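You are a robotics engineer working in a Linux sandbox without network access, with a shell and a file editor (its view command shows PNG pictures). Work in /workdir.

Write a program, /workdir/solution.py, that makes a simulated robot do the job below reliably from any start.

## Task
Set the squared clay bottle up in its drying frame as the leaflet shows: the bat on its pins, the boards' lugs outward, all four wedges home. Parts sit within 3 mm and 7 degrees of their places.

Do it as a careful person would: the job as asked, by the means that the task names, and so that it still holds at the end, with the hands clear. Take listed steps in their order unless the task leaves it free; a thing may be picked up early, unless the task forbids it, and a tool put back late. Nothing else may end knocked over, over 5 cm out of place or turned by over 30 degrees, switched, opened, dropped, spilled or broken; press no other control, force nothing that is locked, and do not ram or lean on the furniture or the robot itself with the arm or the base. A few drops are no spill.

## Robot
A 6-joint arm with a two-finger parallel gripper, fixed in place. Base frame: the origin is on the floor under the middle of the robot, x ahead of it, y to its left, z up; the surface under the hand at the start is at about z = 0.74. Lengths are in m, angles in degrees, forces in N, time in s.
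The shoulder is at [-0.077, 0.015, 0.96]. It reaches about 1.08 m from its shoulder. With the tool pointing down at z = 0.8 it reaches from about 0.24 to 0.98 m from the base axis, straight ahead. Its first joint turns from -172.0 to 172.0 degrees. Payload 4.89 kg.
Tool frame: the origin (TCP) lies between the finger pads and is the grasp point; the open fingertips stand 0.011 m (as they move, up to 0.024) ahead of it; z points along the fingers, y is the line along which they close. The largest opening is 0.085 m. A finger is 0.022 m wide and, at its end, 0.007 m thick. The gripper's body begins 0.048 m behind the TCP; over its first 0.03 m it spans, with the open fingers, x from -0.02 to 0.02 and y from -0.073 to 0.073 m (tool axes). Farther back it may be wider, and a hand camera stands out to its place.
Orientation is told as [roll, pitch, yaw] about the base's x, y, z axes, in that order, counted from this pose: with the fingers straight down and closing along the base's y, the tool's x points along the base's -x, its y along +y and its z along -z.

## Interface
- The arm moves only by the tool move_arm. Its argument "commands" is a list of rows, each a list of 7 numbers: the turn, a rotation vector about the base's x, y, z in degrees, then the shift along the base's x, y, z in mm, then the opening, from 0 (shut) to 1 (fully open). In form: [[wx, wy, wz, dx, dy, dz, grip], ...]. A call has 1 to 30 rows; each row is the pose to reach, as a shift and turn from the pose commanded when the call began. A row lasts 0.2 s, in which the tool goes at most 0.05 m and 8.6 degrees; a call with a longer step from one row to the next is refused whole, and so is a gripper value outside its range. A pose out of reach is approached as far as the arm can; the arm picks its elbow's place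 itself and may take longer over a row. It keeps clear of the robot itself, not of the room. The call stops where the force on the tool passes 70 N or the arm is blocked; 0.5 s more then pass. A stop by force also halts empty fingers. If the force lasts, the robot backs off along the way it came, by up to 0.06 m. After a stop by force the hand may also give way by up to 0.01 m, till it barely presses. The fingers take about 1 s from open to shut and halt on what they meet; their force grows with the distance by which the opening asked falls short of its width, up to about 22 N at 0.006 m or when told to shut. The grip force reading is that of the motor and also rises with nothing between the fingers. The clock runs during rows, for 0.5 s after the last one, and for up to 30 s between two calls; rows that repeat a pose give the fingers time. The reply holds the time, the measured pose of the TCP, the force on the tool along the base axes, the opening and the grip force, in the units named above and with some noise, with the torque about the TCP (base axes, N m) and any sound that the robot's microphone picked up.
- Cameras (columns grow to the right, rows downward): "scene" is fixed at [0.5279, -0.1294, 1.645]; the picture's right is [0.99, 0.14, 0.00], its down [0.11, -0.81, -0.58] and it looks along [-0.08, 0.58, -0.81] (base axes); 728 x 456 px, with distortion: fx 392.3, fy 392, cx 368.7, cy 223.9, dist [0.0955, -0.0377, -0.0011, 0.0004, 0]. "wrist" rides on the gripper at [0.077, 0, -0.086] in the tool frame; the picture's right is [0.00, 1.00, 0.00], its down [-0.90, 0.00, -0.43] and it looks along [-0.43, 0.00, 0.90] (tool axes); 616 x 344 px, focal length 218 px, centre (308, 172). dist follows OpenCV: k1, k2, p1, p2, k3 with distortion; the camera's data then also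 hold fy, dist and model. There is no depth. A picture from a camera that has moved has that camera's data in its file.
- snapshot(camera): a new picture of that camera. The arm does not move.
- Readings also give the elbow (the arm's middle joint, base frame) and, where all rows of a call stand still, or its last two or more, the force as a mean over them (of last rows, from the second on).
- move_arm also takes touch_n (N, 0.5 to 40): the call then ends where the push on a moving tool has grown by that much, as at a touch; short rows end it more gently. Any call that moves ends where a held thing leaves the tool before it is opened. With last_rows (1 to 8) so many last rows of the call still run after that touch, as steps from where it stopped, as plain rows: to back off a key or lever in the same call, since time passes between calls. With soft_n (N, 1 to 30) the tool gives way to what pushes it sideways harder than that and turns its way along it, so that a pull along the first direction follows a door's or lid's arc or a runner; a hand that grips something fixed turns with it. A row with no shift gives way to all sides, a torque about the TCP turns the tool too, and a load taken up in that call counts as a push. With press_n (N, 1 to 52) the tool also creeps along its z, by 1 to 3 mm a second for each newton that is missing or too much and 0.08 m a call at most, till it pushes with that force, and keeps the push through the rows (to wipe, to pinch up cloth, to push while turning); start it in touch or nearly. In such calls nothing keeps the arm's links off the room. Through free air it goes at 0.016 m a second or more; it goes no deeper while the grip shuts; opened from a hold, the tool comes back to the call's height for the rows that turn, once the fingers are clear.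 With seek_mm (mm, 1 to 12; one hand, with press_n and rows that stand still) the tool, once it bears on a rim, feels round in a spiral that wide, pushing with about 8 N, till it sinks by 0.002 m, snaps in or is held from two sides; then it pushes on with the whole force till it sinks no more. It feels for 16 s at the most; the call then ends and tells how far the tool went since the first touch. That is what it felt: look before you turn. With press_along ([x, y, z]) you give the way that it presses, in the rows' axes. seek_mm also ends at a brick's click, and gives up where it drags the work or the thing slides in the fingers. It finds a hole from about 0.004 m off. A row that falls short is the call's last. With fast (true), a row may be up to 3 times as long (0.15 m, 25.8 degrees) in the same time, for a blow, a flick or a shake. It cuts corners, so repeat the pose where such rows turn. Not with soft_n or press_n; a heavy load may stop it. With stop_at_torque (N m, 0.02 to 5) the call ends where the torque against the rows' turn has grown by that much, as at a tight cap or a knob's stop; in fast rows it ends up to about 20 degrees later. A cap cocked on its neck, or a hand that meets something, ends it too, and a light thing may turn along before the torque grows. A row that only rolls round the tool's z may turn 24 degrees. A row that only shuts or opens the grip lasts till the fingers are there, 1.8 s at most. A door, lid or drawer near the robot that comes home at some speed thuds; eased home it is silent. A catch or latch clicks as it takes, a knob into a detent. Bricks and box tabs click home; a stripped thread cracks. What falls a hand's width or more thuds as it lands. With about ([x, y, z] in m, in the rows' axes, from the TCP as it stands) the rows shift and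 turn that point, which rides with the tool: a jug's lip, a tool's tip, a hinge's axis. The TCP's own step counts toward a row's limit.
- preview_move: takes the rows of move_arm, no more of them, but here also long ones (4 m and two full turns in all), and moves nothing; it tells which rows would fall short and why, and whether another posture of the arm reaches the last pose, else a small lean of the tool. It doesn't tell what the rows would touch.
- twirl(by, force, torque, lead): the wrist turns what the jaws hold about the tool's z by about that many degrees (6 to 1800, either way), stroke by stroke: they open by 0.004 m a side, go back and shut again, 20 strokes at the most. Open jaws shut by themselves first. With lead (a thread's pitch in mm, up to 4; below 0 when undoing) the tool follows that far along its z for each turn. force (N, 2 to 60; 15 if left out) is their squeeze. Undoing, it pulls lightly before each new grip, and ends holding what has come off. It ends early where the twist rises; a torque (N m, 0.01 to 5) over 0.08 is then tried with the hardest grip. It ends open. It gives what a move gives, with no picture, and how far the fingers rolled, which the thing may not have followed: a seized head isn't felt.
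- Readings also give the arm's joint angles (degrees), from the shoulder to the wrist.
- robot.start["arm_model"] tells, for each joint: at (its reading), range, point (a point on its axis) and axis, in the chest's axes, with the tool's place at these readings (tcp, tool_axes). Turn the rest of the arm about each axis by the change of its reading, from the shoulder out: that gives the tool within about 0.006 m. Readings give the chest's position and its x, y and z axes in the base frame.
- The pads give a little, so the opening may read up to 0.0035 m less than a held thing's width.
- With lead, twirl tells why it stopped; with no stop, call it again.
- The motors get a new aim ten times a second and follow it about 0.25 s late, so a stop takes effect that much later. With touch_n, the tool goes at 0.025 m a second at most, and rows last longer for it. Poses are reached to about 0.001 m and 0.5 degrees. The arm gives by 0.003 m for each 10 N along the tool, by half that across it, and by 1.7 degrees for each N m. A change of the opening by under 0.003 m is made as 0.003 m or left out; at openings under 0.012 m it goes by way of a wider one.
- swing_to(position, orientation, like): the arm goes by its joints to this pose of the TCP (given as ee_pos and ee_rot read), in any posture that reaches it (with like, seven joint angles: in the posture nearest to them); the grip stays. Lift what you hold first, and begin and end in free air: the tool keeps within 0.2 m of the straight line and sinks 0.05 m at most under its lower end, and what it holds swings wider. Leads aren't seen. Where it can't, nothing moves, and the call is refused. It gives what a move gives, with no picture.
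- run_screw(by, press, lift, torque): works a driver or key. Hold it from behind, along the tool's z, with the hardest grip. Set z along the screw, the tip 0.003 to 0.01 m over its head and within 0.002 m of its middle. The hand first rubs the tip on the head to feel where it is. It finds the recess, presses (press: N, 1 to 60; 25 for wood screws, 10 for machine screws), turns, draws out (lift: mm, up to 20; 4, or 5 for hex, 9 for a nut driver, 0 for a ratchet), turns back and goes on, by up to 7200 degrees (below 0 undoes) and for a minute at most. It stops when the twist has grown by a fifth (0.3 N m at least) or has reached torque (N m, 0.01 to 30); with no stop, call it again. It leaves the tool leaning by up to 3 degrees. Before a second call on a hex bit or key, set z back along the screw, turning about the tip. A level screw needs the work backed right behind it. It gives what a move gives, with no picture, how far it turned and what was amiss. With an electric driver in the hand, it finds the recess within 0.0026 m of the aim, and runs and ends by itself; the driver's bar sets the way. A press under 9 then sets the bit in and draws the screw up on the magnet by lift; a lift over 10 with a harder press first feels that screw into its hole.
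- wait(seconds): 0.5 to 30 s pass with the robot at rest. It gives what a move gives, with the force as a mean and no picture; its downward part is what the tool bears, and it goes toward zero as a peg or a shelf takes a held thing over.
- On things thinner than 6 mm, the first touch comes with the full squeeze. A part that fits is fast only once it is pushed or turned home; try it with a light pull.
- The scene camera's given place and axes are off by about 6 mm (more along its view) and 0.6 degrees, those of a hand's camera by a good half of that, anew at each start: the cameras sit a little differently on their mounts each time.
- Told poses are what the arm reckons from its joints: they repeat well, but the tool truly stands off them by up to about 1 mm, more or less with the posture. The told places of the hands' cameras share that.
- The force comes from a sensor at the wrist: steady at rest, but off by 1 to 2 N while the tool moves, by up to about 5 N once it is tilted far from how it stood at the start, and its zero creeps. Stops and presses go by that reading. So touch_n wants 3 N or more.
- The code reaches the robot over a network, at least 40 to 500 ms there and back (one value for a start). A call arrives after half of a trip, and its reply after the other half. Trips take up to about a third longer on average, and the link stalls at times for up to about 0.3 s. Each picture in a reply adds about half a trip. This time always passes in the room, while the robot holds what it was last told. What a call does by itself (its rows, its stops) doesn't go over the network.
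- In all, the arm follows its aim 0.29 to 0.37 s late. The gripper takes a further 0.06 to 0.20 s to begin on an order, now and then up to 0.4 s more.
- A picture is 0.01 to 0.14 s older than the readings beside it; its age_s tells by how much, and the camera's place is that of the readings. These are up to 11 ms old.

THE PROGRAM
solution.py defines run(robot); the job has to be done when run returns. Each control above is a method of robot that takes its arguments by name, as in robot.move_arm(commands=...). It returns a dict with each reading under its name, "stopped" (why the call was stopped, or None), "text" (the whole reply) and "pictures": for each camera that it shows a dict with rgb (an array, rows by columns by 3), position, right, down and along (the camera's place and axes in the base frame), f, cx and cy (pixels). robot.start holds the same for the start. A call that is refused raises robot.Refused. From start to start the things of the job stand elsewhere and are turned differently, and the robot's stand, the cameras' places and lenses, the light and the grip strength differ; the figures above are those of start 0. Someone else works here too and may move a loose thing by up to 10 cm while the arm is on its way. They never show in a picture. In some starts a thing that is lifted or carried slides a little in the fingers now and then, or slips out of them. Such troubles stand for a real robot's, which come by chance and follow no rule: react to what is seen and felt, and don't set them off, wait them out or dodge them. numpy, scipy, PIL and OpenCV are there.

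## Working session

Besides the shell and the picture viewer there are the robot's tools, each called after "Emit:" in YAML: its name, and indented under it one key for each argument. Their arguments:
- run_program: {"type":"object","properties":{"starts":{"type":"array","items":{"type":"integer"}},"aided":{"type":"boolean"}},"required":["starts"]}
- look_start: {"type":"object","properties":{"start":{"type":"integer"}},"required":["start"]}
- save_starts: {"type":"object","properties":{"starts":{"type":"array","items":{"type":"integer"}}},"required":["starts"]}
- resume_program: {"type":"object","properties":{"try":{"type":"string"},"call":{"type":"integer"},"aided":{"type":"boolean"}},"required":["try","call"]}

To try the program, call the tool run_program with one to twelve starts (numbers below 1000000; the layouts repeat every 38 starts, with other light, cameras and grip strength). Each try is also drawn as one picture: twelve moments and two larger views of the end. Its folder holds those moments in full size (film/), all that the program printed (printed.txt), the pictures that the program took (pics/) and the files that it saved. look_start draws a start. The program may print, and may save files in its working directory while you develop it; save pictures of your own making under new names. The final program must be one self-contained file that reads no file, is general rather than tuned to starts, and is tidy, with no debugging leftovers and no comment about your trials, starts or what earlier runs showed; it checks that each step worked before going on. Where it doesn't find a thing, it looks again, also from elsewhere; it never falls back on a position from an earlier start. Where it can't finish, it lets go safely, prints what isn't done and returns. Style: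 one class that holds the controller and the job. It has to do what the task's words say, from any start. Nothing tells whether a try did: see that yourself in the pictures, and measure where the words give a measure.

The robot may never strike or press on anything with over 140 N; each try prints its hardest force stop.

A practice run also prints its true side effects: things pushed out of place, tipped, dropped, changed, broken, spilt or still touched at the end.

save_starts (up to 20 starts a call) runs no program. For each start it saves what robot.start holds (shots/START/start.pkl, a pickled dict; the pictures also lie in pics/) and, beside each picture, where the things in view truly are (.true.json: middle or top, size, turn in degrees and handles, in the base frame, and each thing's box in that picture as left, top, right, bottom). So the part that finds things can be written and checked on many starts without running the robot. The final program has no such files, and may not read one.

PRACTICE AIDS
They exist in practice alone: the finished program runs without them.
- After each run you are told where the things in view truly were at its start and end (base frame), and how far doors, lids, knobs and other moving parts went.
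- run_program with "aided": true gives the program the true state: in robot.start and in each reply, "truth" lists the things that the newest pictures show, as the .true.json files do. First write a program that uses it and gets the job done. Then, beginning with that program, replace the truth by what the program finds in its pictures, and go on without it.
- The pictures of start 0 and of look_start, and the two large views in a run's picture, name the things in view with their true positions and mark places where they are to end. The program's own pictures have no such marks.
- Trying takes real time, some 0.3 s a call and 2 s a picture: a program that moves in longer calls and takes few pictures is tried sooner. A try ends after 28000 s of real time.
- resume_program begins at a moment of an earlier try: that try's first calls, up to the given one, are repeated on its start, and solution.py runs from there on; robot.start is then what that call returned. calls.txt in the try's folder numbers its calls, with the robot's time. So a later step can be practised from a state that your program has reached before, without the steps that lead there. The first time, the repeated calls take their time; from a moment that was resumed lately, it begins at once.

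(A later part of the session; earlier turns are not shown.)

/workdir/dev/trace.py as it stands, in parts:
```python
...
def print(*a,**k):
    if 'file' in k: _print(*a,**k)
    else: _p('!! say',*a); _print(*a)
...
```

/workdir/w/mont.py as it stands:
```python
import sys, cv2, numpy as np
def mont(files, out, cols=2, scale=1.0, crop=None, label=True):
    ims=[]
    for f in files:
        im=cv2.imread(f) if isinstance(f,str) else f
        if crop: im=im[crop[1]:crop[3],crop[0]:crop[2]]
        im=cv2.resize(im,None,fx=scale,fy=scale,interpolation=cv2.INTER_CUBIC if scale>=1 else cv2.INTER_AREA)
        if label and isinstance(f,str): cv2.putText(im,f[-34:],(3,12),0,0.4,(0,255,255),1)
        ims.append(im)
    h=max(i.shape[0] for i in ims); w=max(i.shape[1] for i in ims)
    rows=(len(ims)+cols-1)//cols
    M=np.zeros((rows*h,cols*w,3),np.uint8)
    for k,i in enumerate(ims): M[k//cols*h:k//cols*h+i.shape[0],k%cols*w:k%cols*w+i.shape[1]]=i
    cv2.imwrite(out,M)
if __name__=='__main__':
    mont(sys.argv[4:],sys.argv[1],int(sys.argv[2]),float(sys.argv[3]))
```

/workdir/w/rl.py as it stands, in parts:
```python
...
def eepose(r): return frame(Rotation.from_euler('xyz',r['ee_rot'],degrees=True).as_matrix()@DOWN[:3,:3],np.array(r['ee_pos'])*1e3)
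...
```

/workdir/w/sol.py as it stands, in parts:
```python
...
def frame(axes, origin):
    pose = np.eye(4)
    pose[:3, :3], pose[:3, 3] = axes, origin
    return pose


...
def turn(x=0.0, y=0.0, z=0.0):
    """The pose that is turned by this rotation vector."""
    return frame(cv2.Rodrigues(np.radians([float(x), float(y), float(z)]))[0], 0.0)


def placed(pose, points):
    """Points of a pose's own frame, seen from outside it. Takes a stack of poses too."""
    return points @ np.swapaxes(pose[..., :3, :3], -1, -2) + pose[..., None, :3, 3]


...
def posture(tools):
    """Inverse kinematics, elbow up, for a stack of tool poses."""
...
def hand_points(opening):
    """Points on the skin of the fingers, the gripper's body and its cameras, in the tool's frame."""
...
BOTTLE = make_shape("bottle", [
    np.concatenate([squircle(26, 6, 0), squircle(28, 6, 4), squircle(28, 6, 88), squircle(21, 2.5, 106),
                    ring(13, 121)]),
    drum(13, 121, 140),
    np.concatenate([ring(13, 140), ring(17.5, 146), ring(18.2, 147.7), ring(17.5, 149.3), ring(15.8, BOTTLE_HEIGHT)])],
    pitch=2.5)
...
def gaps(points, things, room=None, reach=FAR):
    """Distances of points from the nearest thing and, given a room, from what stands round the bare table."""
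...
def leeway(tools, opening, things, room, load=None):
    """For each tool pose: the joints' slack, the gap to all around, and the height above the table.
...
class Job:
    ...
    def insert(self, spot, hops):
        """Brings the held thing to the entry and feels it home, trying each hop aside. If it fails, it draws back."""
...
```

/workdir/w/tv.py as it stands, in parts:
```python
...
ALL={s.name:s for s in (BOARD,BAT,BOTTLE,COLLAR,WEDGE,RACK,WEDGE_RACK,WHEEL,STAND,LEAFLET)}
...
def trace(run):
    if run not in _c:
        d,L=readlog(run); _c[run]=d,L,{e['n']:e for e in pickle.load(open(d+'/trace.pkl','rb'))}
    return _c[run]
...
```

```bash
cd /workdir && grep -n "!!\|=====\|found\|confirm" runs/034_start2019/trace.txt | cut -c1-220 | head -150 | tail -118
```

```text
120:[391 t768] ===== board 3
130:[423 t824] confirm bat 0.2d/0.6 s0.61  
131:[423 t824] confirm board 3 0.4d/0.9 s0.22  
132:[423 t824] ===== board 4
134:[428 t836] take board cost 12.8 to !! table grasp (0.0 -9.9 56.0 | -69.3 69.3 69.3) out 2
138:[439 t860] !! lose board[441, 353, 810] 0.59 L99 t85
139:[439 t860] !! say Trying again: (test) let the board fall.
140:[439 t860] !! search [441. 353. 770.]
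141:[446 t877] found board[450, 350, 746] 0.68 L131 t84 | missing []
142:[446 t877] ===== board 4
146:[455 t904]   feel () left 52.8 !!
147:[456 t906] !! say Trying again: the fingers met something on their way in.
148:[456 t906] ===== board 4
157:[485 t962] ===== board 4
163:[503 t1003] !! lose board[530, 386, 896] 0.59 L75 t30
164:[503 t1003] !! say Trying again: (test) let the board fall.
165:[503 t1003] !! search [530. 386. 770.]
166:[509 t1013] found board[643, 299, 776] 0.58 L5 t90~ | missing []
168:[515 t1034] ===== board 4
177:[545 t1091] ===== board 4
186:[578 t1150] confirm bat 0.0d/1.1 s0.61  
187:[578 t1150] confirm board 4 176.2d/7.4 s0.39 !! RIVAL !!
188:[578 t1150] ===== board 4
198:[620 t1231] confirm bat 0.2d/0.5 s0.62  
199:[620 t1231] confirm board 4 175.2d/7.5 s0.38 !! RIVAL !!
200:[620 t1231] ===== board 4
210:[662 t1314] confirm bat 0.1d/0.9 s0.61  
211:[662 t1314] confirm board 4 174.9d/7.5 s0.39 !! RIVAL !!
212:[662 t1314] ===== board 4
219:[688 t1370] !! lose board[407, 483, 938] 0.53 L41 t4~
220:[688 t1370] !! say Trying again: (test) let the board fall.
221:[688 t1370] !! search [407. 483. 770.]
222:[695 t1385] found board[449, 437, 809] 0.67 L11 t87~ | missing []
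224:[701 t1410] ===== board 4
234:[737 t1483] ===== board 4
243:[770 t1542] confirm bat 0.1d/0.8 s0.63  
244:[770 t1542] confirm board 4 0.0d/0.9 s0.22  
245:[770 t1542] ===== collar
248:[774 t1551]   lean 3.0 !!
249:[774 t1551]   lean 3.5 !!
261:[822 t1664] confirm bat 0.1d/0.8 s0.63  
262:[822 t1664] confirm collar 0.1d/0.6 s0.62  
263:[822 t1664] ===== wedge 1
272:[857 t1730] confirm bat 0.1d/1.0 s0.61  
273:[857 t1730] confirm collar 0.1d/0.7 s0.61  
274:[857 t1730] confirm wedge 1 0.1d/0.1 s0.51  
275:[857 t1730] ===== wedge 2
284:[893 t1801] confirm bat 0.1d/0.9 s0.62  
285:[893 t1801] confirm collar 0.2d/0.7 s0.61  
286:[893 t1801] confirm wedge 2 0.0d/0.4 s0.61  
287:[893 t1801] ===== wedge 3
293:[911 t1840] !! lose wedge[328, 694, 955] 0.63 L12 t0
294:[911 t1840] !! say Trying again: (test) let the wedge fall.
295:[911 t1840] !! search [328. 694. 770.]
296:[918 t1853] found wedge[213, 645, 746] 0.56 L37 t90 | missing []
297:[918 t1853] ===== wedge 3
306:[953 t1923] confirm bat 0.1d/0.7 s0.61  
307:[953 t1923] confirm collar 0.2d/0.7 s0.59  
308:[953 t1923] confirm wedge 3 0.1d/0.3 s0.45  
309:[953 t1923] ===== wedge 4
311:[959 t1936] take wedge cost 8.6 to !! table grasp (0.0 27.6 -2.0 | 54.3 -54.3 77.6) out 1
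318:[981 t1970] ===== wedge 4
324:[1003 t2009]   hold same 0.21 slid 0.71 (0.0 0.5 -1.3 | 0.4 -0.2 -0.1) chg (0.1 0.8 -1.5 | 0.4 -0.0 0.4) w28.0 !! SLID
327:[1010 t2024] ===== wedge 4
334:[1036 t2070]   kept 0.48 of 63 !!
336:[1045 t2090] confirm bat 0.1d/0.7 s0.59  
337:[1045 t2090] confirm collar 0.2d/0.9 s0.57  
338:[1045 t2090] confirm wedge 4 0.1d/0.3 s0.53  
339:[1054 t2110] confirm bat 0.1d/0.9 s0.63  
340:[1054 t2110] confirm board 1 0.1d/0.7 s0.56  
341:[1054 t2110] confirm board 2 0.2d/0.5 s0.54  
342:[1054 t2110] !! lose bottle[375, 516, 906] 0.14 Linf t0~
343:[1054 t2110] confirm bottle 5.8d/20.0 s0.14 !! RIVAL !!
344:[1054 t2110] confirm board 3 0.1d/0.6 s0.55  
345:[1054 t2110] confirm board 4 0.2d/0.4 s0.61  
346:[1054 t2110] confirm collar 0.3d/0.8 s0.59  
347:[1054 t2110] confirm wedge 1 0.1d/0.5 s0.55  
348:[1054 t2110] confirm wedge 2 0.1d/0.4 s0.58  
349:[1054 t2110] confirm wedge 3 0.2d/0.8 s0.50  
350:[1054 t2110] confirm wedge 4 0.3d/0.8 s0.52  
351:[1054 t2110] !! say Trying again: a bottle is not where it was.
352:[1054 t2110] !! search [375. 516. 770.]
353:[1061 t2131] found bottle[452, 407, 768] 0.37 Linf t90 | missing []
355:[1067 t2166] ===== bottle
357:[1072 t2179] !! make room bottle[452, 407, 768] 0.37 Linf t90
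358:[1072 t2179] !! drag bottle[452, 407, 768] 0.37 Linf t90 [120.   0.   0.] (358.5 373.3 766.4 | -105.7 -88.7 -51.5)
360:[1082 t2231] !! lose bottle[452, 407, 768] 0.37 Linf t90
361:[1082 t2231] !! dragged [472. 334. 804.] [-1.1  1.6 -0.2]
362:[1082 t2231] !! search [536. 407. 770.]
363:[1089 t2245] found bottle[546, 441, 768] 0.39 Linf t90 | missing []
365:[1095 t2275] ===== bottle
367:[1101 t2289] take bottle cost 10.6 to !! table grasp (0.0 8.4 68.3 | 87.3 -87.3 55.6) out 1
373:[1123 t2329] ===== bottle
378:[1141 t2368] !! say Trying again: the arm was stopped on its way.
379:[1141 t2368] !! set aside 0
380:[1149 t2381]   hold same 0.33 slid 0.63 (0.4 -2.6 9.5 | -1.0 -0.1 -0.6) chg (1.6 -2.7 9.5 | -1.0 -0.6 -3.0) w31.2 !! SLID
383:[1155 t2392] ===== bottle
388:[1172 t2428] !! say Trying again: the arm was stopped on its way.
389:[1172 t2428] !! set aside 0
390:[1180 t2440]   hold same 0.22 slid 0.61 (1.6 -2.7 9.0 | -1.1 -0.6 1.5) chg (2.1 -3.3 9.1 | -1.3 -0.8 -0.5) w31.2 !! SLID
393:[1186 t2452] ===== bottle
398:[1203 t2487] !! say Trying again: the arm was stopped on its way.
399:[1203 t2487] !! set aside 0
400:[1211 t2500]   hold same 0.26 slid 0.63 (0.7 -3.6 9.6 | -1.5 -0.2 0.3) chg (2.4 -3.6 9.6 | -1.4 -0.9 -2.0) w30.7 !! SLID
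403:[1217 t2511] ===== bottle
408:[1234 t2547] !! say Trying again: the arm was stopped on its way.
409:[1234 t2547] !! set aside 0
410:[1242 t2560]   hold same 0.30 slid 0.64 (0.4 -3.2 8.8 | -1.3 -0.1 -0.1) chg (2.0 -3.2 8.8 | -1.2 -0.8 -2.2) w30.7 !! SLID
413:[1248 t2571] ===== bottle
418:[1265 t2606] !! say Trying again: the arm was stopped on its way.
419:[1265 t2606] !! set aside 0
420:[1273 t2620]   hold same 0.23 slid 0.64 (3.8 -2.8 9.0 | -1.0 -1.6 0.5) chg (2.6 -4.2 9.0 | -1.6 -1.1 -2.1) w30.7 !! SLID
423:[1279 t2631] ===== bottle
428:[1296 t2666] !! say Trying again: the arm was stopped on its way.
429:[1296 t2666] !! set aside 0
430:[1304 t2678]   hold same 0.36 slid 0.62 (3.9 -2.2 9.6 | -0.8 -1.7 1.8) chg (2.2 -3.4 9.6 | -1.3 -0.9 0.5) w31.2 !! SLID
433:[1310 t2689] ===== bottle
438:[1327 t2725] !! say Trying again: the arm was stopped on its way.
```

```bash
cd /workdir && sed -n 60,245p runs/034_start2019/trace.txt | grep -v "there\|weight" | cut -c1-200
```

```text
[212 t437] refit True board[712, 351, 806] 0.59 L72 t0 moved (0.3 -0.5 0.2 | 0.0 0.0 -0.2)
[212 t437] take board cost 2.9 to bat grasp (0.0 4.0 113.9 | 127.3 -127.3 0.0) out 1
[228 t463]   hold same 0.60 slid 0.62 (-0.1 -0.2 0.5 | 0.1 0.0 0.0) chg (-0.1 -0.2 0.0 | -0.1 0.1 0.2) w54.0 
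[230 t466]   kept 0.68 of 104 
[232 t472]   insert bat 1 True short 0.9 
[238 t482] confirm bat 0.1d/0.2 s0.65  
[238 t482] confirm board 1 0.1d/0.2 s0.52  
[238 t482] ===== board 2
[244 t497] refit True board[543, 439, 746] 0.67 L141 t84 moved (-0.2 0.0 0.3 | -0.0 0.0 -0.0)
[244 t497] take board cost 6.9 to board rack grasp (0.0 -12.6 49.4 | -94.2 94.2 49.0) out 1
[261 t525]   hold same 0.78 slid 0.78 (-0.1 -0.3 -0.1 | -0.5 0.0 0.2) chg (-0.3 -0.1 -0.2 | -0.0 0.3 0.9) w54.0 
[263 t528]   kept 0.67 of 63 
[265 t534]   insert board rack 1 True short 0.9 
[267 t537] ===== board 2
[273 t549] refit True board[638, 277, 806] 0.56 L70 t0 moved (0.7 -0.6 0.2 | -0.0 0.0 -1.4)
[273 t549] take board cost 3.9 to bat grasp (0.0 14.1 112.9 | 117.6 117.6 -18.6) out 1
[291 t585]   hold same 0.53 slid 0.54 (0.1 0.6 0.2 | 0.2 -0.1 0.1) chg (-1.2 0.1 0.2 | 0.1 0.6 -0.3) w54.0 
[293 t588]   kept 0.67 of 169 
[295 t594]   insert bat 1 True short 1.0 
[301 t603] confirm bat 0.0d/0.4 s0.63  
[301 t603] confirm board 2 0.5d/0.8 s0.56  
[301 t603] ===== bottle
[305 t612] refit True bottle[94, 577, 815] 0.45 Linf t0 moved (0.6 -1.0 0.0 | 0.0 -0.0 0.1)
[305 t612] take bottle cost 1.0 to bat grasp (0.0 0.0 147.1 | 173.9 -46.6 0.0) out 1
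[321 t640]   hold same 0.45 slid 0.47 (0.0 0.1 0.5 | 0.0 0.0 0.4) chg (0.3 0.9 0.2 | 0.3 -0.2 1.0) w31.5 
[323 t644]   kept 0.64 of 143 
[325 t647]   insert bat 1 True short 1.2 
[331 t659] confirm bat 0.1d/0.3 s0.61  
[331 t659] confirm bottle 0.0d/1.0 s0.45  
[331 t659] ===== board 3
[336 t672] refit True board[527, 293, 746] 0.66 L151 t84 moved (-0.0 -0.0 -0.0 | -0.0 -0.0 -0.0)
[336 t672] take board cost 8.0 to board rack grasp (0.0 -19.6 49.4 | -94.2 -94.2 -49.0) out 1
[352 t698]   hold same 0.73 slid 0.76 (-0.1 0.3 -0.2 | 0.1 0.1 0.3) chg (0.1 0.2 -0.2 | 0.0 -0.1 -0.1) w54.0 
[354 t701]   kept 0.88 of 112 
[356 t707]   insert board rack 1 True short 1.1 
[358 t710] ===== board 3
[364 t722] refit True board[595, 235, 806] 0.45 L64 t0 moved (0.1 0.3 0.3 | 0.0 -0.0 0.0)
[364 t722] take board cost 4.2 to bat grasp (0.0 14.1 112.9 | 117.6 117.6 -18.6) out 1
[380 t747]   hold same 0.71 slid 0.73 (0.0 0.4 0.4 | 0.0 -0.0 0.1) chg (0.1 0.4 0.2 | 0.2 -0.0 0.1) w54.0 
[382 t750]   kept 0.87 of 179 
[384 t757]   insert bat 1 True short 0.8 
[391 t768] confirm bat 0.1d/0.9 s0.63  
[391 t768] confirm board 3 179.5d/8.2 s0.34 !! RIVAL !!
[391 t768] ===== board 3
[396 t779] refit True board[346, 486, 853] 0.47 L18 t4~ moved (-0.4 4.3 3.0 | -1.6 11.8 -179.1)
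[396 t779] take board cost 4.7 to bat grasp (0.0 14.1 112.9 | 117.6 117.6 -18.6) out 1
[412 t804]   hold same 0.71 slid 0.74 (0.0 0.1 -0.2 | 0.2 -0.1 0.1) chg (-0.4 0.8 -0.4 | 0.3 0.2 0.0) w54.0 
[414 t807]   kept 0.82 of 179 
[416 t813]   feel () left 5.6 
[416 t813]   insert bat 1 True short 1.5 
[423 t824] confirm bat 0.2d/0.6 s0.61  
[423 t824] confirm board 3 0.4d/0.9 s0.22  
[423 t824] ===== board 4
[428 t836] refit True board[455, 387, 746] 0.59 L99 t84 moved (0.2 0.1 0.4 | -0.0 0.1 -0.0)
[428 t836] take board cost 12.8 to !! table grasp (0.0 -9.9 56.0 | -69.3 69.3 69.3) out 2
[439 t860] !! lose board[441, 353, 810] 0.59 L99 t85
[439 t860] !! say Trying again: (test) let the board fall.
[439 t860] !! search [441. 353. 770.]
[446 t877] found board[450, 350, 746] 0.68 L131 t84 | missing []
[446 t877] ===== board 4
[451 t895] refit True board[450, 350, 746] 0.63 L130 t84 moved (-0.1 -0.0 0.3 | -0.0 0.0 -0.0)
[451 t895] take board cost 7.0 to board rack grasp (0.0 -16.7 64.4 | -87.3 87.3 55.6) out 1
[455 t904]   feel () left 52.8 !!
[456 t906] !! say Trying again: the fingers met something on their way in.
[456 t906] ===== board 4
[462 t921] refit True board[434, 319, 747] 0.68 L82 t84 moved (-46.2 -0.3 -3.9 | 0.0 11.8 -1.2)
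[462 t921] take board cost 6.1 to board rack grasp (0.0 -12.7 64.4 | -87.3 87.3 55.6) out 1
[479 t950]   hold same 0.79 slid 0.81 (0.0 0.5 -0.1 | 0.5 0.1 -0.3) chg (0.3 0.0 -0.1 | -0.0 -0.1 -0.4) w54.0 
[481 t954]   kept 0.61 of 80 
[483 t960]   insert board rack 1 True short 0.5 
[485 t962] ===== board 4
[491 t974] refit True board[638, 278, 806] 0.59 L75 t0 moved (-0.7 0.5 0.2 | -0.0 0.0 0.2)
[491 t974] take board cost 4.4 to bat grasp (0.0 14.1 112.9 | 117.6 117.6 -18.6) out 1
[503 t1003] !! lose board[530, 386, 896] 0.59 L75 t30
[503 t1003] !! say Trying again: (test) let the board fall.
[503 t1003] !! search [530. 386. 770.]
[509 t1013] found board[643, 299, 776] 0.58 L5 t90~ | missing []
[515 t1034] refit True board[643, 298, 775] 0.60 L45 t90~ moved (-0.1 0.5 0.7 | 0.7 0.0 -2.0)
[515 t1034] ===== board 4
[521 t1047] refit True board[643, 298, 775] 0.60 L41 t91~ moved (-0.1 0.0 -0.3 | 0.1 0.0 0.2)
[521 t1047] take board cost 10.0 to board rack grasp (2.4 19.5 111.3 | 98.9 92.8 -55.7) out 1
[539 t1079]   hold same 0.54 slid 0.58 (-0.1 -1.3 -0.3 | -1.0 0.1 -0.3) chg (0.8 -0.4 -0.2 | -0.2 -0.4 -0.4) w54.5 
[541 t1082]   kept 0.72 of 147 
[543 t1088]   insert board rack 1 True short 1.0 
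[545 t1091] ===== board 4
[550 t1101] refit True board[707, 345, 806] 0.49 L62 t0 moved (-0.5 -0.4 0.3 | 0.0 -0.0 -1.3)
[550 t1101] take board cost 4.3 to bat grasp (0.0 14.1 112.9 | 117.6 117.6 -18.6) out 1
[566 t1126]   hold same 0.64 slid 0.66 (0.0 0.3 0.2 | 0.1 0.0 -0.2) chg (0.2 0.3 0.2 | 0.2 -0.1 -0.3) w54.0 
[568 t1129]   kept 0.90 of 180 
[570 t1135]   insert bat 1 True short 1.1 
[578 t1150] confirm bat 0.0d/1.1 s0.61  
[578 t1150] confirm board 4 176.2d/7.4 s0.39 !! RIVAL !!
[578 t1150] ===== board 4
[584 t1162] refit True board[404, 487, 852] 0.55 L12 t3~ moved (6.6 3.4 0.1 | 1.8 4.9 -176.3)
[591 t1175] refit True board[403, 489, 852] 0.54 L31 t4~ moved (-1.5 -2.1 0.0 | -1.1 0.8 -0.1)
[591 t1175] take board cost 9.9 to bat grasp (0.0 14.1 112.9 | 117.6 117.6 -18.6) out 2
[608 t1207]   hold same 0.67 slid 0.66 (-0.0 -0.0 0.0 | 0.0 0.0 -0.1) chg (0.4 -0.1 0.1 | -0.0 -0.2 0.2) w54.0 
[610 t1210]   kept 0.89 of 182 
[612 t1216]   insert bat 1 True short 1.5 
[620 t1231] confirm bat 0.2d/0.5 s0.62  
[620 t1231] confirm board 4 175.2d/7.5 s0.38 !! RIVAL !!
[620 t1231] ===== board 4
[626 t1244] refit True board[404, 487, 852] 0.55 L12 t3~ moved (5.9 3.9 -0.4 | 1.8 5.2 -175.3)
[633 t1257] refit True board[404, 487, 852] 0.55 L32 t4~ moved (-1.0 -1.2 -0.1 | -0.6 0.5 0.1)
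[633 t1257] take board cost 8.5 to bat grasp (0.0 14.1 112.9 | 117.6 117.6 -18.6) out 2
[650 t1290]   hold same 0.64 slid 0.65 (0.0 0.0 0.1 | -0.2 -0.0 0.1) chg (-0.3 0.1 -0.2 | 0.0 0.2 0.4) w54.0 
[652 t1293]   kept 0.85 of 185 
[654 t1299]   insert bat 1 True short 1.2 
[662 t1314] confirm bat 0.1d/0.9 s0.61  
[662 t1314] confirm board 4 174.9d/7.5 s0.39 !! RIVAL !!
[662 t1314] ===== board 4
[668 t1326] refit True board[404, 487, 853] 0.56 L14 t3~ moved (6.7 3.3 -0.1 | 2.4 4.7 -175.1)
[676 t1341] refit True board[404, 488, 852] 0.53 L41 t4~ moved (-1.2 -1.7 -0.2 | -0.8 0.6 0.1)
[676 t1341] take board cost 8.5 to bat grasp (0.0 14.1 112.9 | 117.6 117.6 -18.6) out 2
[688 t1370] !! lose board[407, 483, 938] 0.53 L41 t4~
[688 t1370] !! say Trying again: (test) let the board fall.
[688 t1370] !! search [407. 483. 770.]
[695 t1385] found board[449, 437, 809] 0.67 L11 t87~ | missing []
[701 t1410] refit True board[449, 438, 808] 0.64 L8 t95~ moved (0.6 -0.3 115.8 | -8.3 -179.6 -3.0)
[701 t1410] ===== board 4
[707 t1423] refit True board[449, 438, 807] 0.65 L9 t96~ moved (0.1 0.1 0.3 | -0.1 0.0 0.4)
[713 t1436] refit True board[449, 438, 808] 0.65 L23 t95~ moved (0.2 -0.8 -0.1 | 0.2 -0.2 -5.5)
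[713 t1436] take board cost 5.5 to board rack grasp (0.0 -11.8 100.1 | -100.8 -100.8 -41.8) out 1
[731 t1471]   hold same 0.53 slid 0.58 (-0.8 0.6 1.6 | 0.5 0.5 0.1) chg (1.6 0.4 0.0 | 0.2 -0.9 -1.2) w54.0 
[733 t1475]   kept 0.86 of 94 
[735 t1481]   insert board rack 1 True short 1.1 
[737 t1483] ===== board 4
[742 t1493] refit True board[596, 234, 806] 0.45 L63 t0 moved (-0.7 0.2 0.3 | 0.0 -0.0 0.7)
[742 t1493] take board cost 4.6 to bat grasp (0.0 14.1 112.9 | 117.6 117.6 -18.6) out 1
[758 t1518]   hold same 0.64 slid 0.66 (0.0 0.3 0.3 | 0.0 0.0 -0.1) chg (0.3 0.1 0.3 | 0.1 -0.1 0.1) w54.0 
[760 t1521]   kept 0.86 of 186 
[762 t1527]   insert bat 1 True short 1.4 
[770 t1542] confirm bat 0.1d/0.8 s0.63  
[770 t1542] confirm board 4 0.0d/0.9 s0.22  
[770 t1542] ===== collar
```

```bash
cd /workdir && cat w/tv.py | head -50; cat w/zoom.py | head -30
```

```text
"""tv.py run n1 n2 ... : overlays of traced pictures (by call number)"""
import sys; sys.path.insert(0,'/workdir/w')
from rl import *
ALL={s.name:s for s in (BOARD,BAT,BOTTLE,COLLAR,WEDGE,RACK,WEDGE_RACK,WHEEL,STAND,LEAFLET)}
_c={}
def trace(run):
    if run not in _c:
        d,L=readlog(run); _c[run]=d,L,{e['n']:e for e in pickle.load(open(d+'/trace.pkl','rb'))}
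    return _c[run]
def tpic(run,n):
    d,L,T=trace(run); e=T[n]
    p=make_picture(withrgb(L[n][2]['pictures']['wrist']),e['tool'],e['opening'],inv(e['tool'])@e['camera'])
    K=[Record(shape=ALL[s],pose=P.copy(),score=sc,held=h) for s,P,sc,h in e['things']]
    return p,K
if __name__=='__main__':
    a=sys.argv[1:]; raw='-r' in a; full='-f' in a; a=[x for x in a if x[0]!='-']; run=a[0]; ims=[]
    if len(a)==1: print([(n,e['by']) for n,e in trace(run)[2].items()]); sys.exit()
    for n in map(int,a[1:]):
        p,K=tpic(run,n); im=overlay(p,[] if raw else K,1 if full else 2)
        if not full: im=im[40:620,300:932]
        cv2.putText(im,str(n),(5,20),0,0.6,(0,255,255),2); ims.append(im)
    mont(ims,'/workdir/w/m1.png',2 if full or len(ims) in (2,4) else 3,1)
"""zoom.py run:n:x,y,z[:half] ... raw + overlay crops round a point"""
import sys; sys.path.insert(0,'/workdir/w')
from tv import *
ims=[]
for a in sys.argv[1:]:
    run,n,pt,*h=a.split(':'); p,K=tpic(run,int(n)); pt=np.array(eval(pt),float)
    uv,dep=project(p,pt[None]); half=int(float(h[0] if h else 80)*p.f/dep[0]); sc=max(1,int(np.ceil(200/half)))
    for k in ([],K):
        im=overlay(p,k,sc,gain=1.15); c=(uv[0]*sc).astype(int); H=half*sc
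        im=cv2.copyMakeBorder(im,H,H,H,H,cv2.BORDER_CONSTANT)[c[1]:c[1]+2*H,c[0]:c[0]+2*H]
        im=cv2.resize(im,(380,380),interpolation=cv2.INTER_AREA); cv2.putText(im,run[-2:]+' '+n,(5,20),0,0.6,(0,255,255),2); ims.append(im)
mont(ims,'/workdir/w/m1.png',4,1)
```

```bash
cd /workdir && python w/tv.py 034_start2019 | tr -d "'" | cut -c1-3000 | tr ')' '\n' | awk -F'[(,]' '{printf "%s:%s ", $(NF-1), $NF}' | tr -s ' ' | cut -c1-3000 | grep -o " \(3[0-9][0-9]\|4[0-4][0-9]\): *[a-z_]*" | tr '\n' ' '; python w/tv.py -r -f 034_start2019 329 389 421 576
```

```text
 301: notice_moves  303: refit  305: refit  308: has_moved  310: has_moved  317: check_anchor  319: check_anchor  321: check_anchor  323: edges_kept  329: notice_moves  331: notice_moves  334: refit  336: refit  339: has_moved  341: has_moved  348: check_anchor  350: check_anchor  352: check_anchor  354: edges_kept  361: refit  364: refit  367: has_moved  369: has_moved  376: check_anchor  378: check_anchor  380: check_anchor  382: edges_kept  389: notice_moves  391: notice_moves  393: refit  396: refit  399: has_moved  401: has_moved  408: check_anchor  410: check_anchor  412: check_anchor  414: edges_kept  421: notice_moves  423: notice_moves  426: refit  428: refit  431: has_moved  433: has_moved  442: add_missing  444: add_missing  446: add_missing  449: refit 
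```

View /workdir/w/m1.png

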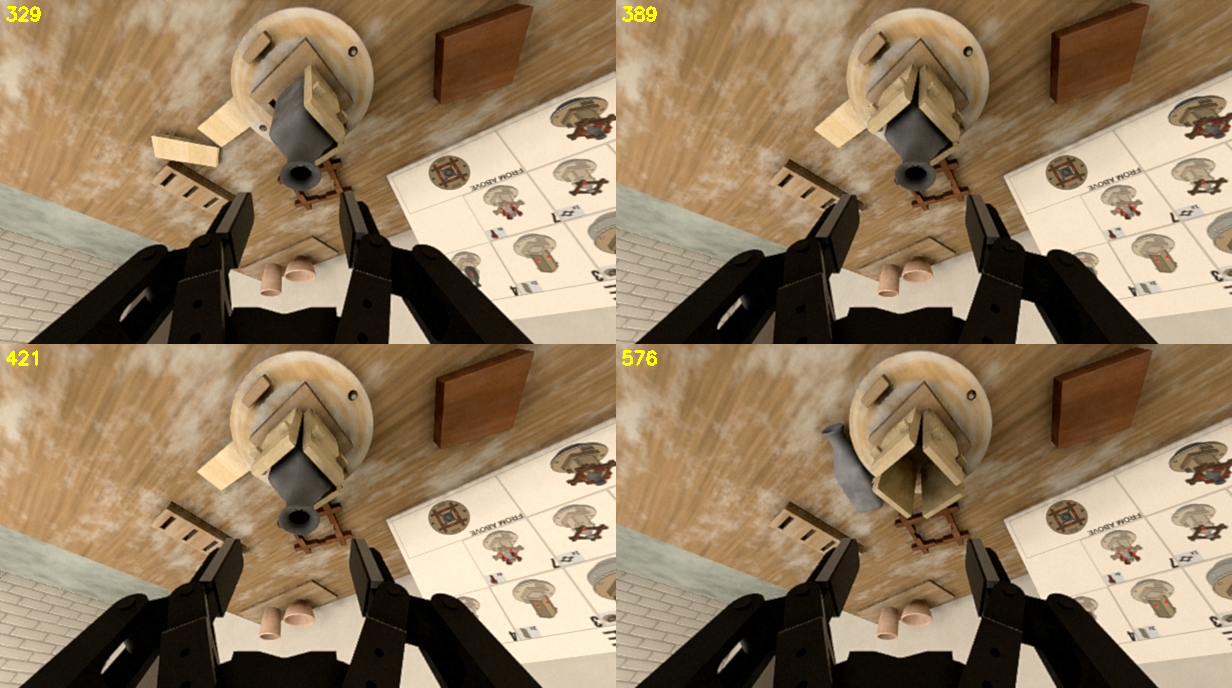

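```bash
cd /workdir && python w/tv.py -r -f 034_start2019 423 428 433 442 446 451 453 460
```

```text
Traceback (most recent call last):
  File "/workdir/w/tv.py", line 19, in <module>
    p,K=tpic(run,n); im=overlay(p,[] if raw else K,1 if full else 2)
        ~~~~^^^^^^^
  File "/workdir/w/tv.py", line 11, in tpic
    d,L,T=trace(run); e=T[n]
                        ~^^^
KeyError: 453
```

View /workdir/w/m1.png

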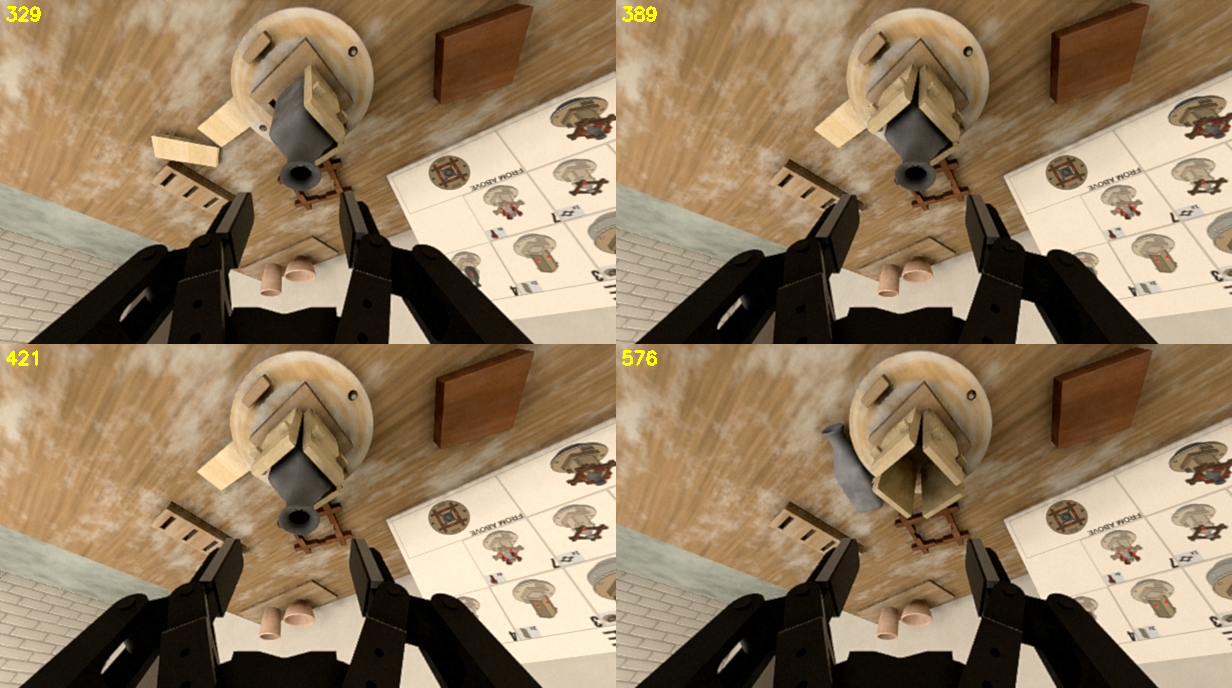

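```bash
cd /workdir && python w/tv.py -r -f 034_start2019 423 428 433 442 446 451 && sed -n 425,465p runs/034_start2019/calls.txt | cut -c1-170
```

```text
425 831.3 s move_arm
426 831.3 s snapshot
427 835.6 s move_arm
428 835.7 s snapshot
429 841.4 s move_arm
430 844.5 s move_arm
431 844.5 s snapshot
432 849.4 s move_arm
433 849.5 s snapshot
434 851.4 s move_arm
435 853.6 s move_arm
436 855.1 s move_arm
437 856.9 s move_arm
438 858.0 s move_arm
439 860.2 s move_arm
440 864.9 s move_arm
441 869.2 s move_arm
442 869.2 s snapshot
443 872.9 s move_arm
444 873.0 s snapshot
445 876.7 s move_arm
446 876.8 s snapshot
447 888.1 s move_arm
448 891.0 s move_arm
449 891.0 s snapshot
450 895.4 s move_arm
451 895.4 s snapshot
452 897.9 s move_arm
453 902.4 s move_arm
454 902.4 s snapshot
455 903.8 s move_arm
456 905.6 s move_arm
457 910.3 s move_arm
458 914.9 s move_arm
459 916.6 s move_arm
460 916.6 s snapshot
461 920.8 s move_arm
462 920.8 s snapshot
463 923.6 s move_arm
464 927.3 s move_arm
465 927.4 s snapshot
```

View /workdir/w/m1.png

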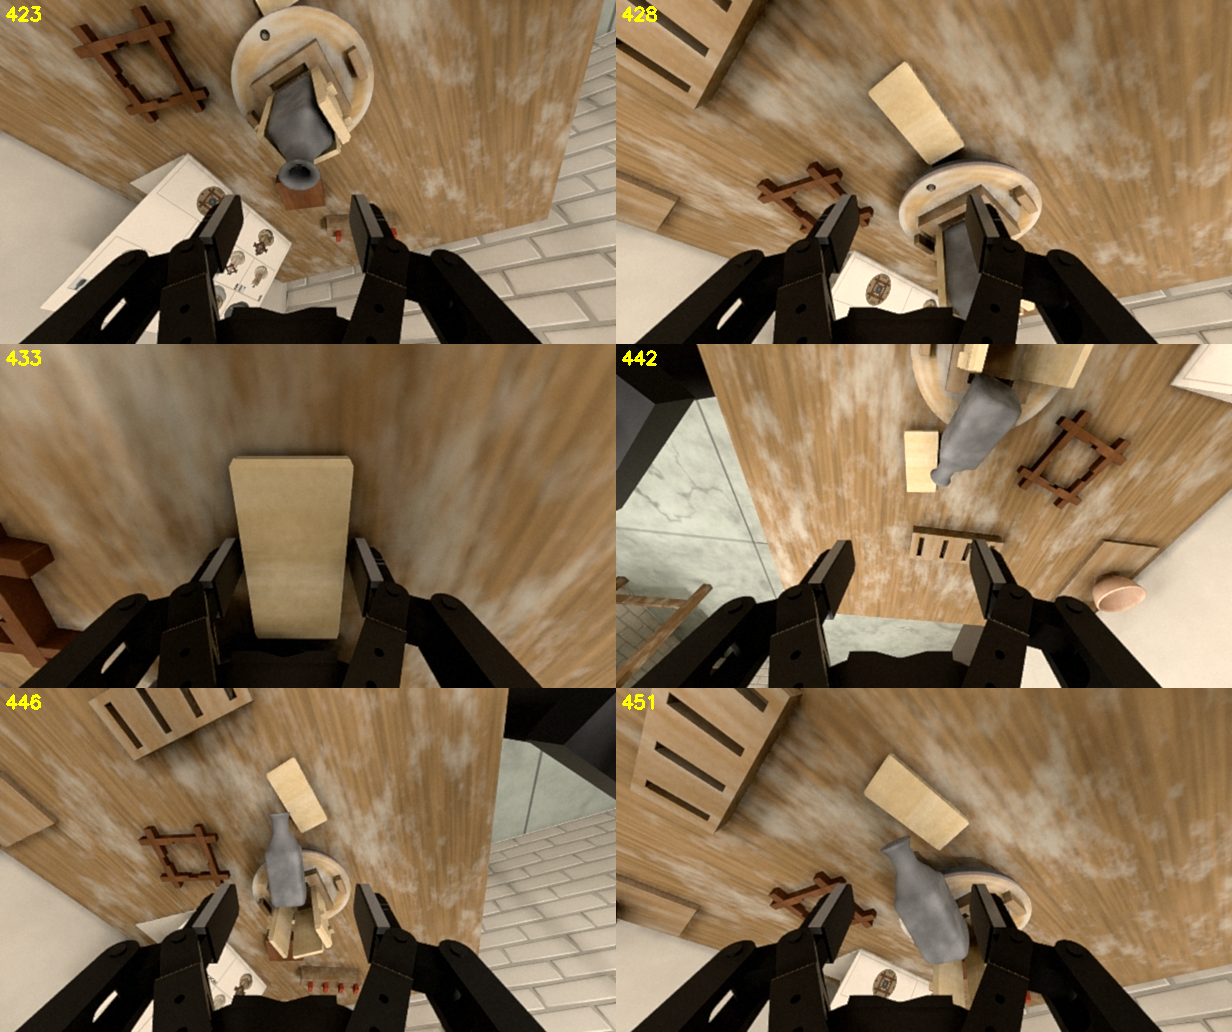

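```bash
cd /workdir && cat w/rl.py | head -60; cat > w/t_knock.py <<'E'
import sys; sys.path.insert(0,'/workdir/w')
from tv import *
run=sys.argv[1]; a,b=int(sys.argv[2]),int(sys.argv[3])
d,L,T=trace(run)
for n in range(a,b):
    name,args,r=L[n][:3]
    if 'ee_pos' in r:
        tr=[(t['name'],np.round(np.array(t.get('middle',t.get('top')))*1000).tolist()) for t in r.get('truth',[]) if 'bottle' in t['name']] if 'truth' in r else ''
        print(n,name,np.round(np.array(r['ee_pos'])*1000,1),np.round(r['ee_rot']),np.round(r['force'],1),'w%.1f'%(r['grip_width']*1000),r.get('stopped'),tr,r.get('sound',''))
E
python w/t_knock.py 034_start2019 426 444
```

```text
import sys,pickle,glob,json,os,time; sys.path.insert(0,'/workdir/w')
from sol import *
import sol
from mont import mont
np.set_printoptions(precision=2, suppress=True, linewidth=170)
def rundir(r): return r if r.startswith('/') else sorted(glob.glob(f'/workdir/runs/*{r}'))[-1]
def readlog(r):
    d=rundir(r); L=pickle.load(open(d+'/log.pkl','rb'))
    files={c:iter(sorted(glob.glob(f'{d}/pics/*_{c}.png'),key=lambda f:int(os.path.basename(f).split('_')[0]))) for c in ('wrist','scene')}
    for n,kw,r in L:
        if not isinstance(r,str):
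            for c,p in r['pictures'].items(): p['file']=next(files[c],None)
    return d,L
def withrgb(p): return {**p,'rgb':cv2.imread(p['file'])[...,::-1].copy()}
def eepose(r): return frame(Rotation.from_euler('xyz',r['ee_rot'],degrees=True).as_matrix()@DOWN[:3,:3],np.array(r['ee_pos'])*1e3)
def truth_pose(t):
    c=np.array(t['centre'])*1e3; n=t['name']; Y=turn(z=t['yaw'])
    if n=='drying board': return 'board',shift(*c)@Y@turn(x=t.get('tilt',0))@turn(z=180)@shift(0,-4,-58)
    if n=='slotted bat': return 'bat',shift(*c)@Y@shift(z=13.5)
    if n=='squared clay bottle': return 'bottle',shift(*c)@Y@shift(z=-75)
    if n=='wooden collar': return 'collar',shift(*c)@Y@shift(z=-8)
    if n=='red wedge': return 'wedge',shift(*c)@Y@turn(z=180)@shift(0,-6.3,7)
    if n=='board rack': return 'rack',shift(*c)@Y@shift(z=-13)
    if n=='wedge rack': return 'wedge rack',shift(*c)@Y@shift(z=-22)
    return n,shift(*c)@Y
def survey_pics(r,n=13):
    d,L=readlog(r); P=[]; truth={}
    for i,(nm,kw,rep) in enumerate(L):
        if isinstance(rep,str): continue
        if len(P)>=n: break
        for t in rep.get('truth') or []: truth[(t['name'],tuple(t['centre']))]=t
        if nm=='snapshot':
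            data=withrgb(rep['pictures']['wrist']); p=make_picture(data,T,85.,MOUNT); p.told=told_camera(data); P.append(p)
        elif 'ee_pos' in rep: T=eepose(rep)
    offs=np.array([np.concatenate(difference(p.told,p.tool@MOUNT)) for p in P]); off=offs.mean(0)
    for p in P: p.tool=tool_from_camera(p.told,off); set_mount(p,MOUNT)
    return P,[truth_pose(t) for t in truth.values()],offs
def cached(r):
    d=rundir(r); P,tr,offs=survey_pics(r); f=d+'/cal.pkl'
    if not os.path.exists(f): pickle.dump((calibrate(P[1:]),740.),open(f,'wb'))
    m,tz=pickle.load(open(f,'rb'))
    for p in P: set_mount(p,m)
    return P,tr,tz
SETS=lambda:[os.path.dirname(f) for f in sorted(glob.glob('/workdir/runs/01[01]_*/log.pkl'),key=lambda f:int(f.split('start')[1].split('/')[0]))]
SH={'board':BOARD,'bat':BAT,'bottle':BOTTLE,'collar':COLLAR,'wedge':WEDGE,'rack':RACK,'wedge rack':WEDGE_RACK}
def nameof(t): return [k for k,v in {**SH,'wheel':WHEEL,'stand':STAND}.items() if v is t.shape][0]
def overlay(p,things,sc=1,focus=None,size=300,gain=1.2):
    im=np.clip(p.rgb[...,::-1]*gain,0,255).astype(np.uint8); lo=np.zeros(2,int)
    if focus is not None:
        uv=project(p,placed(focus.pose,focus.shape.points))[0]; c=np.clip((uv.min(0)+uv.max(0))/2,0,[615,343]); r=min(170,max(np.ptp(uv,axis=0))/2+8)
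        lo=np.maximum(c-r,0).astype(int); im=im[lo[1]:int(c[1]+r),lo[0]:int(c[0]+r)]; sc=size/(2*r)
    im=cv2.resize(im,None,fx=sc,fy=sc,interpolation=cv2.INTER_CUBIC)
    for t in things:
        s=outline(t,p,things,1.6 if sc>1.5 else 3)
        if len(s.index)<1: continue
        o,m=snap_to_edges(s,1.5); m=m*np.exp(-.5*(o/.7)**2)
        for u,k in zip((s.pixels-lo+.5)*sc-.5,m): cv2.circle(im,tuple((u*16).astype(int)),8,(0,255,0) if k>.4 else (255,0,255),-1,cv2.LINE_AA,4)
    return im
def old22(run):
    X=[0.0083,0.0371,-0.0588,-1.1533,0.4767,5.3777]; m=shift(*X[3:])@MOUNT@turn(*X[:3])Traceback (most recent call last):
  File "/workdir/w/t_knock.py", line 8, in <module>
    tr=[(t['name'],np.round(np.array(t.get('middle',t.get('top')))*1000).tolist()) for t in r.get('truth',[]) if 'bottle' in t['name']] if 'truth' in r else ''
                            ~~~~~~~~~~~~~~~~~~~~~~~~~~~~~~~~~~~~~~^~~~~
TypeError: unsupported operand type(s) for *: 'NoneType' and 'int'
```

```bash
cd /workdir && cat > w/t_knock.py <<'E'
import sys; sys.path.insert(0,'/workdir/w')
from tv import *
run=sys.argv[1]; a,b=int(sys.argv[2]),int(sys.argv[3])
d,L,T=trace(run)
K=None; last=None
for n in range(a,b):
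    name,args,r=L[n][:3]
    if n in T: K=[Record(shape=ALL[s],pose=P.copy()) for s,P,sc,h in T[n]['things'] if not h]
    if 'ee_pos' in r:
        tr=[(np.round(np.array(t['centre'])*1000).tolist(),t.get('tilt')) for t in (r.get('truth') or []) if 'bottle' in t['name']]
        g=''
        if name=='move_arm' and last is not None and K:
            poses=[frame(turn(*c[:3])[:3,:3]@last[:3,:3],last[:3,3]+c[3:6]) for c in np.array(args['commands'])]
            B=[t for t in K if t.shape is BOTTLE]
            f=leeway(poses,r['grip_width']*1000,B,None); g='gap to bottle %.1f at row %d of %d'%(f.gap.min(),f.gap.argmin(),len(poses))
            pts=placed(poses[f.gap.argmin()],hand_points(round(r['grip_width']*1000))); gg=gaps(pts,B); g+=' hand %.1f %s'%(gg.min(),hand_points(round(r['grip_width']*1000))[gg.argmin()].round())
            sp=posture(poses).spine; g+=' spine %.1f #%d'%(gaps(sp,B,None,200.).min(),gaps(sp,B,None,200.).min(0).argmin())
        print(n,name,np.round(np.array(r['ee_pos'])*1000,1),np.round(r['ee_rot']),np.round(r['force'],1),'w%.1f'%(r['grip_width']*1000),r.get('stopped'),tr,r.get('sound',''),g)
        last=eepose(r)
E
python w/t_knock.py 034_start2019 425 444
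```

```text
425 move_arm [429.3 393.6 918.6] [  0. -16. -15.] [-0.5  0.2 -0.2] w64.0 None [([375.0, 517.0, 887.0], 0)]  
427 move_arm [458.9 360.1 918.4] [ -0. -16.  95.] [-0.5 -0.1 -0.6] w64.0 None [([375.0, 517.0, 887.0], 0)]  gap to bottle 37.5 at row 0 of 18 hand 37.5 [ 20.  73. -50.] spine 113.8 #0
429 move_arm [458.9 360.2 918.4] [ -0. -16.  95.] [-0.5 -0.2 -0.5] w64.0 None [([375.0, 517.0, 887.0], 0)]  gap to bottle 40.0 at row 0 of 3 hand 40.0 [-11.  32. -21.] spine 200.0 #0
430 move_arm [460.4 381.5 809.9] [  0.  -5. 132.] [-0.6 -0.2  0.2] w64.0 None [([375.0, 517.0, 887.0], 0)]  gap to bottle 40.0 at row 0 of 12 hand 40.0 [-11.  32. -21.] spine 144.1 #0
432 move_arm [457.  384.7 760. ] [ -0.  -6. 132.] [-0.8 -0.5  0. ] w64.0 None [([375.0, 517.0, 887.0], 0)]  gap to bottle 40.0 at row 0 of 21 hand 40.0 [-11.  32. -21.] spine 139.8 #0
434 move_arm [457.  384.7 760.2] [ -0.  -6. 132.] [-0.8 -0.6  0.2] w64.0 None [([375.0, 517.0, 887.0], 0)]  gap to bottle 40.0 at row 0 of 6 hand 40.0 [-11.  32. -21.] spine 140.2 #0
435 move_arm [457.  384.7 761.4] [  0.  -6. 132.] [-1.2 -0.6  2.5] w54.0 None [([375.0, 517.0, 887.0], 0)]  gap to bottle 40.0 at row 0 of 3 hand 40.0 [-11.  27. -19.] spine 140.2 #0
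436 move_arm [460.4 379.  826. ] [  0.  -6. 132.] [ 0.7 -1.2 -0.8] w54.0 None [([434.0, 462.0, 865.0], 67)]  gap to bottle 40.0 at row 0 of 4 hand 40.0 [-11.  27. -19.] spine 149.2 #0
437 move_arm [460.2 379.1 825.7] [  0.  -6. 132.] [ 0.2 -1.  -1. ] w54.0 None [([432.0, 465.0, 861.0], 72)]  gap to bottle 40.0 at row 0 of 6 hand 40.0 [-11.  27. -19.] spine 152.9 #0
438 move_arm [442.8 351.6 824.9] [ -0.  -5. 142.] [ 0.  -0.7 -1.1] w54.0 None [([419.0, 458.0, 857.0], 75)]  gap to bottle 40.0 at row 0 of 2 hand 40.0 [-11.  27. -19.] spine 158.7 #0
439 move_arm [442.9 351.5 824.7] [  0.  -5. 142.] [ 0.  -0.7 -0.6] w68.5 None [([420.0, 461.0, 856.0], 76)]  gap to bottle 40.0 at row 0 of 6 hand 40.0 [-11.  34. -22.] spine 163.8 #0
440 move_arm [ 426.9  364.2 1042.5] [-0.  1. 72.] [-0.6 -0.7 -0.5] w68.8 None [([440.0, 431.0, 821.0], 111)]  gap to bottle 40.0 at row 0 of 20 hand 40.0 [-11.  34. -23.] spine 173.2 #0
441 move_arm [ 401.8  382.1 1041.5] [  0. -10. -36.] [-0.7 -0.2 -0.4] w68.8 None [([440.0, 431.0, 821.0], 111)]  gap to bottle 40.0 at row 0 of 18 hand 40.0 [-11.  34. -23.] spine 200.0 #0
443 move_arm [ 403.6  323.3 1041.4] [  0. -10.  39.] [-0.5  0.5 -0.4] w68.8 None [([440.0, 431.0, 821.0], 111)]  gap to bottle 40.0 at row 0 of 15 hand 40.0 [-11.  34. -23.] spine 200.0 #0
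```

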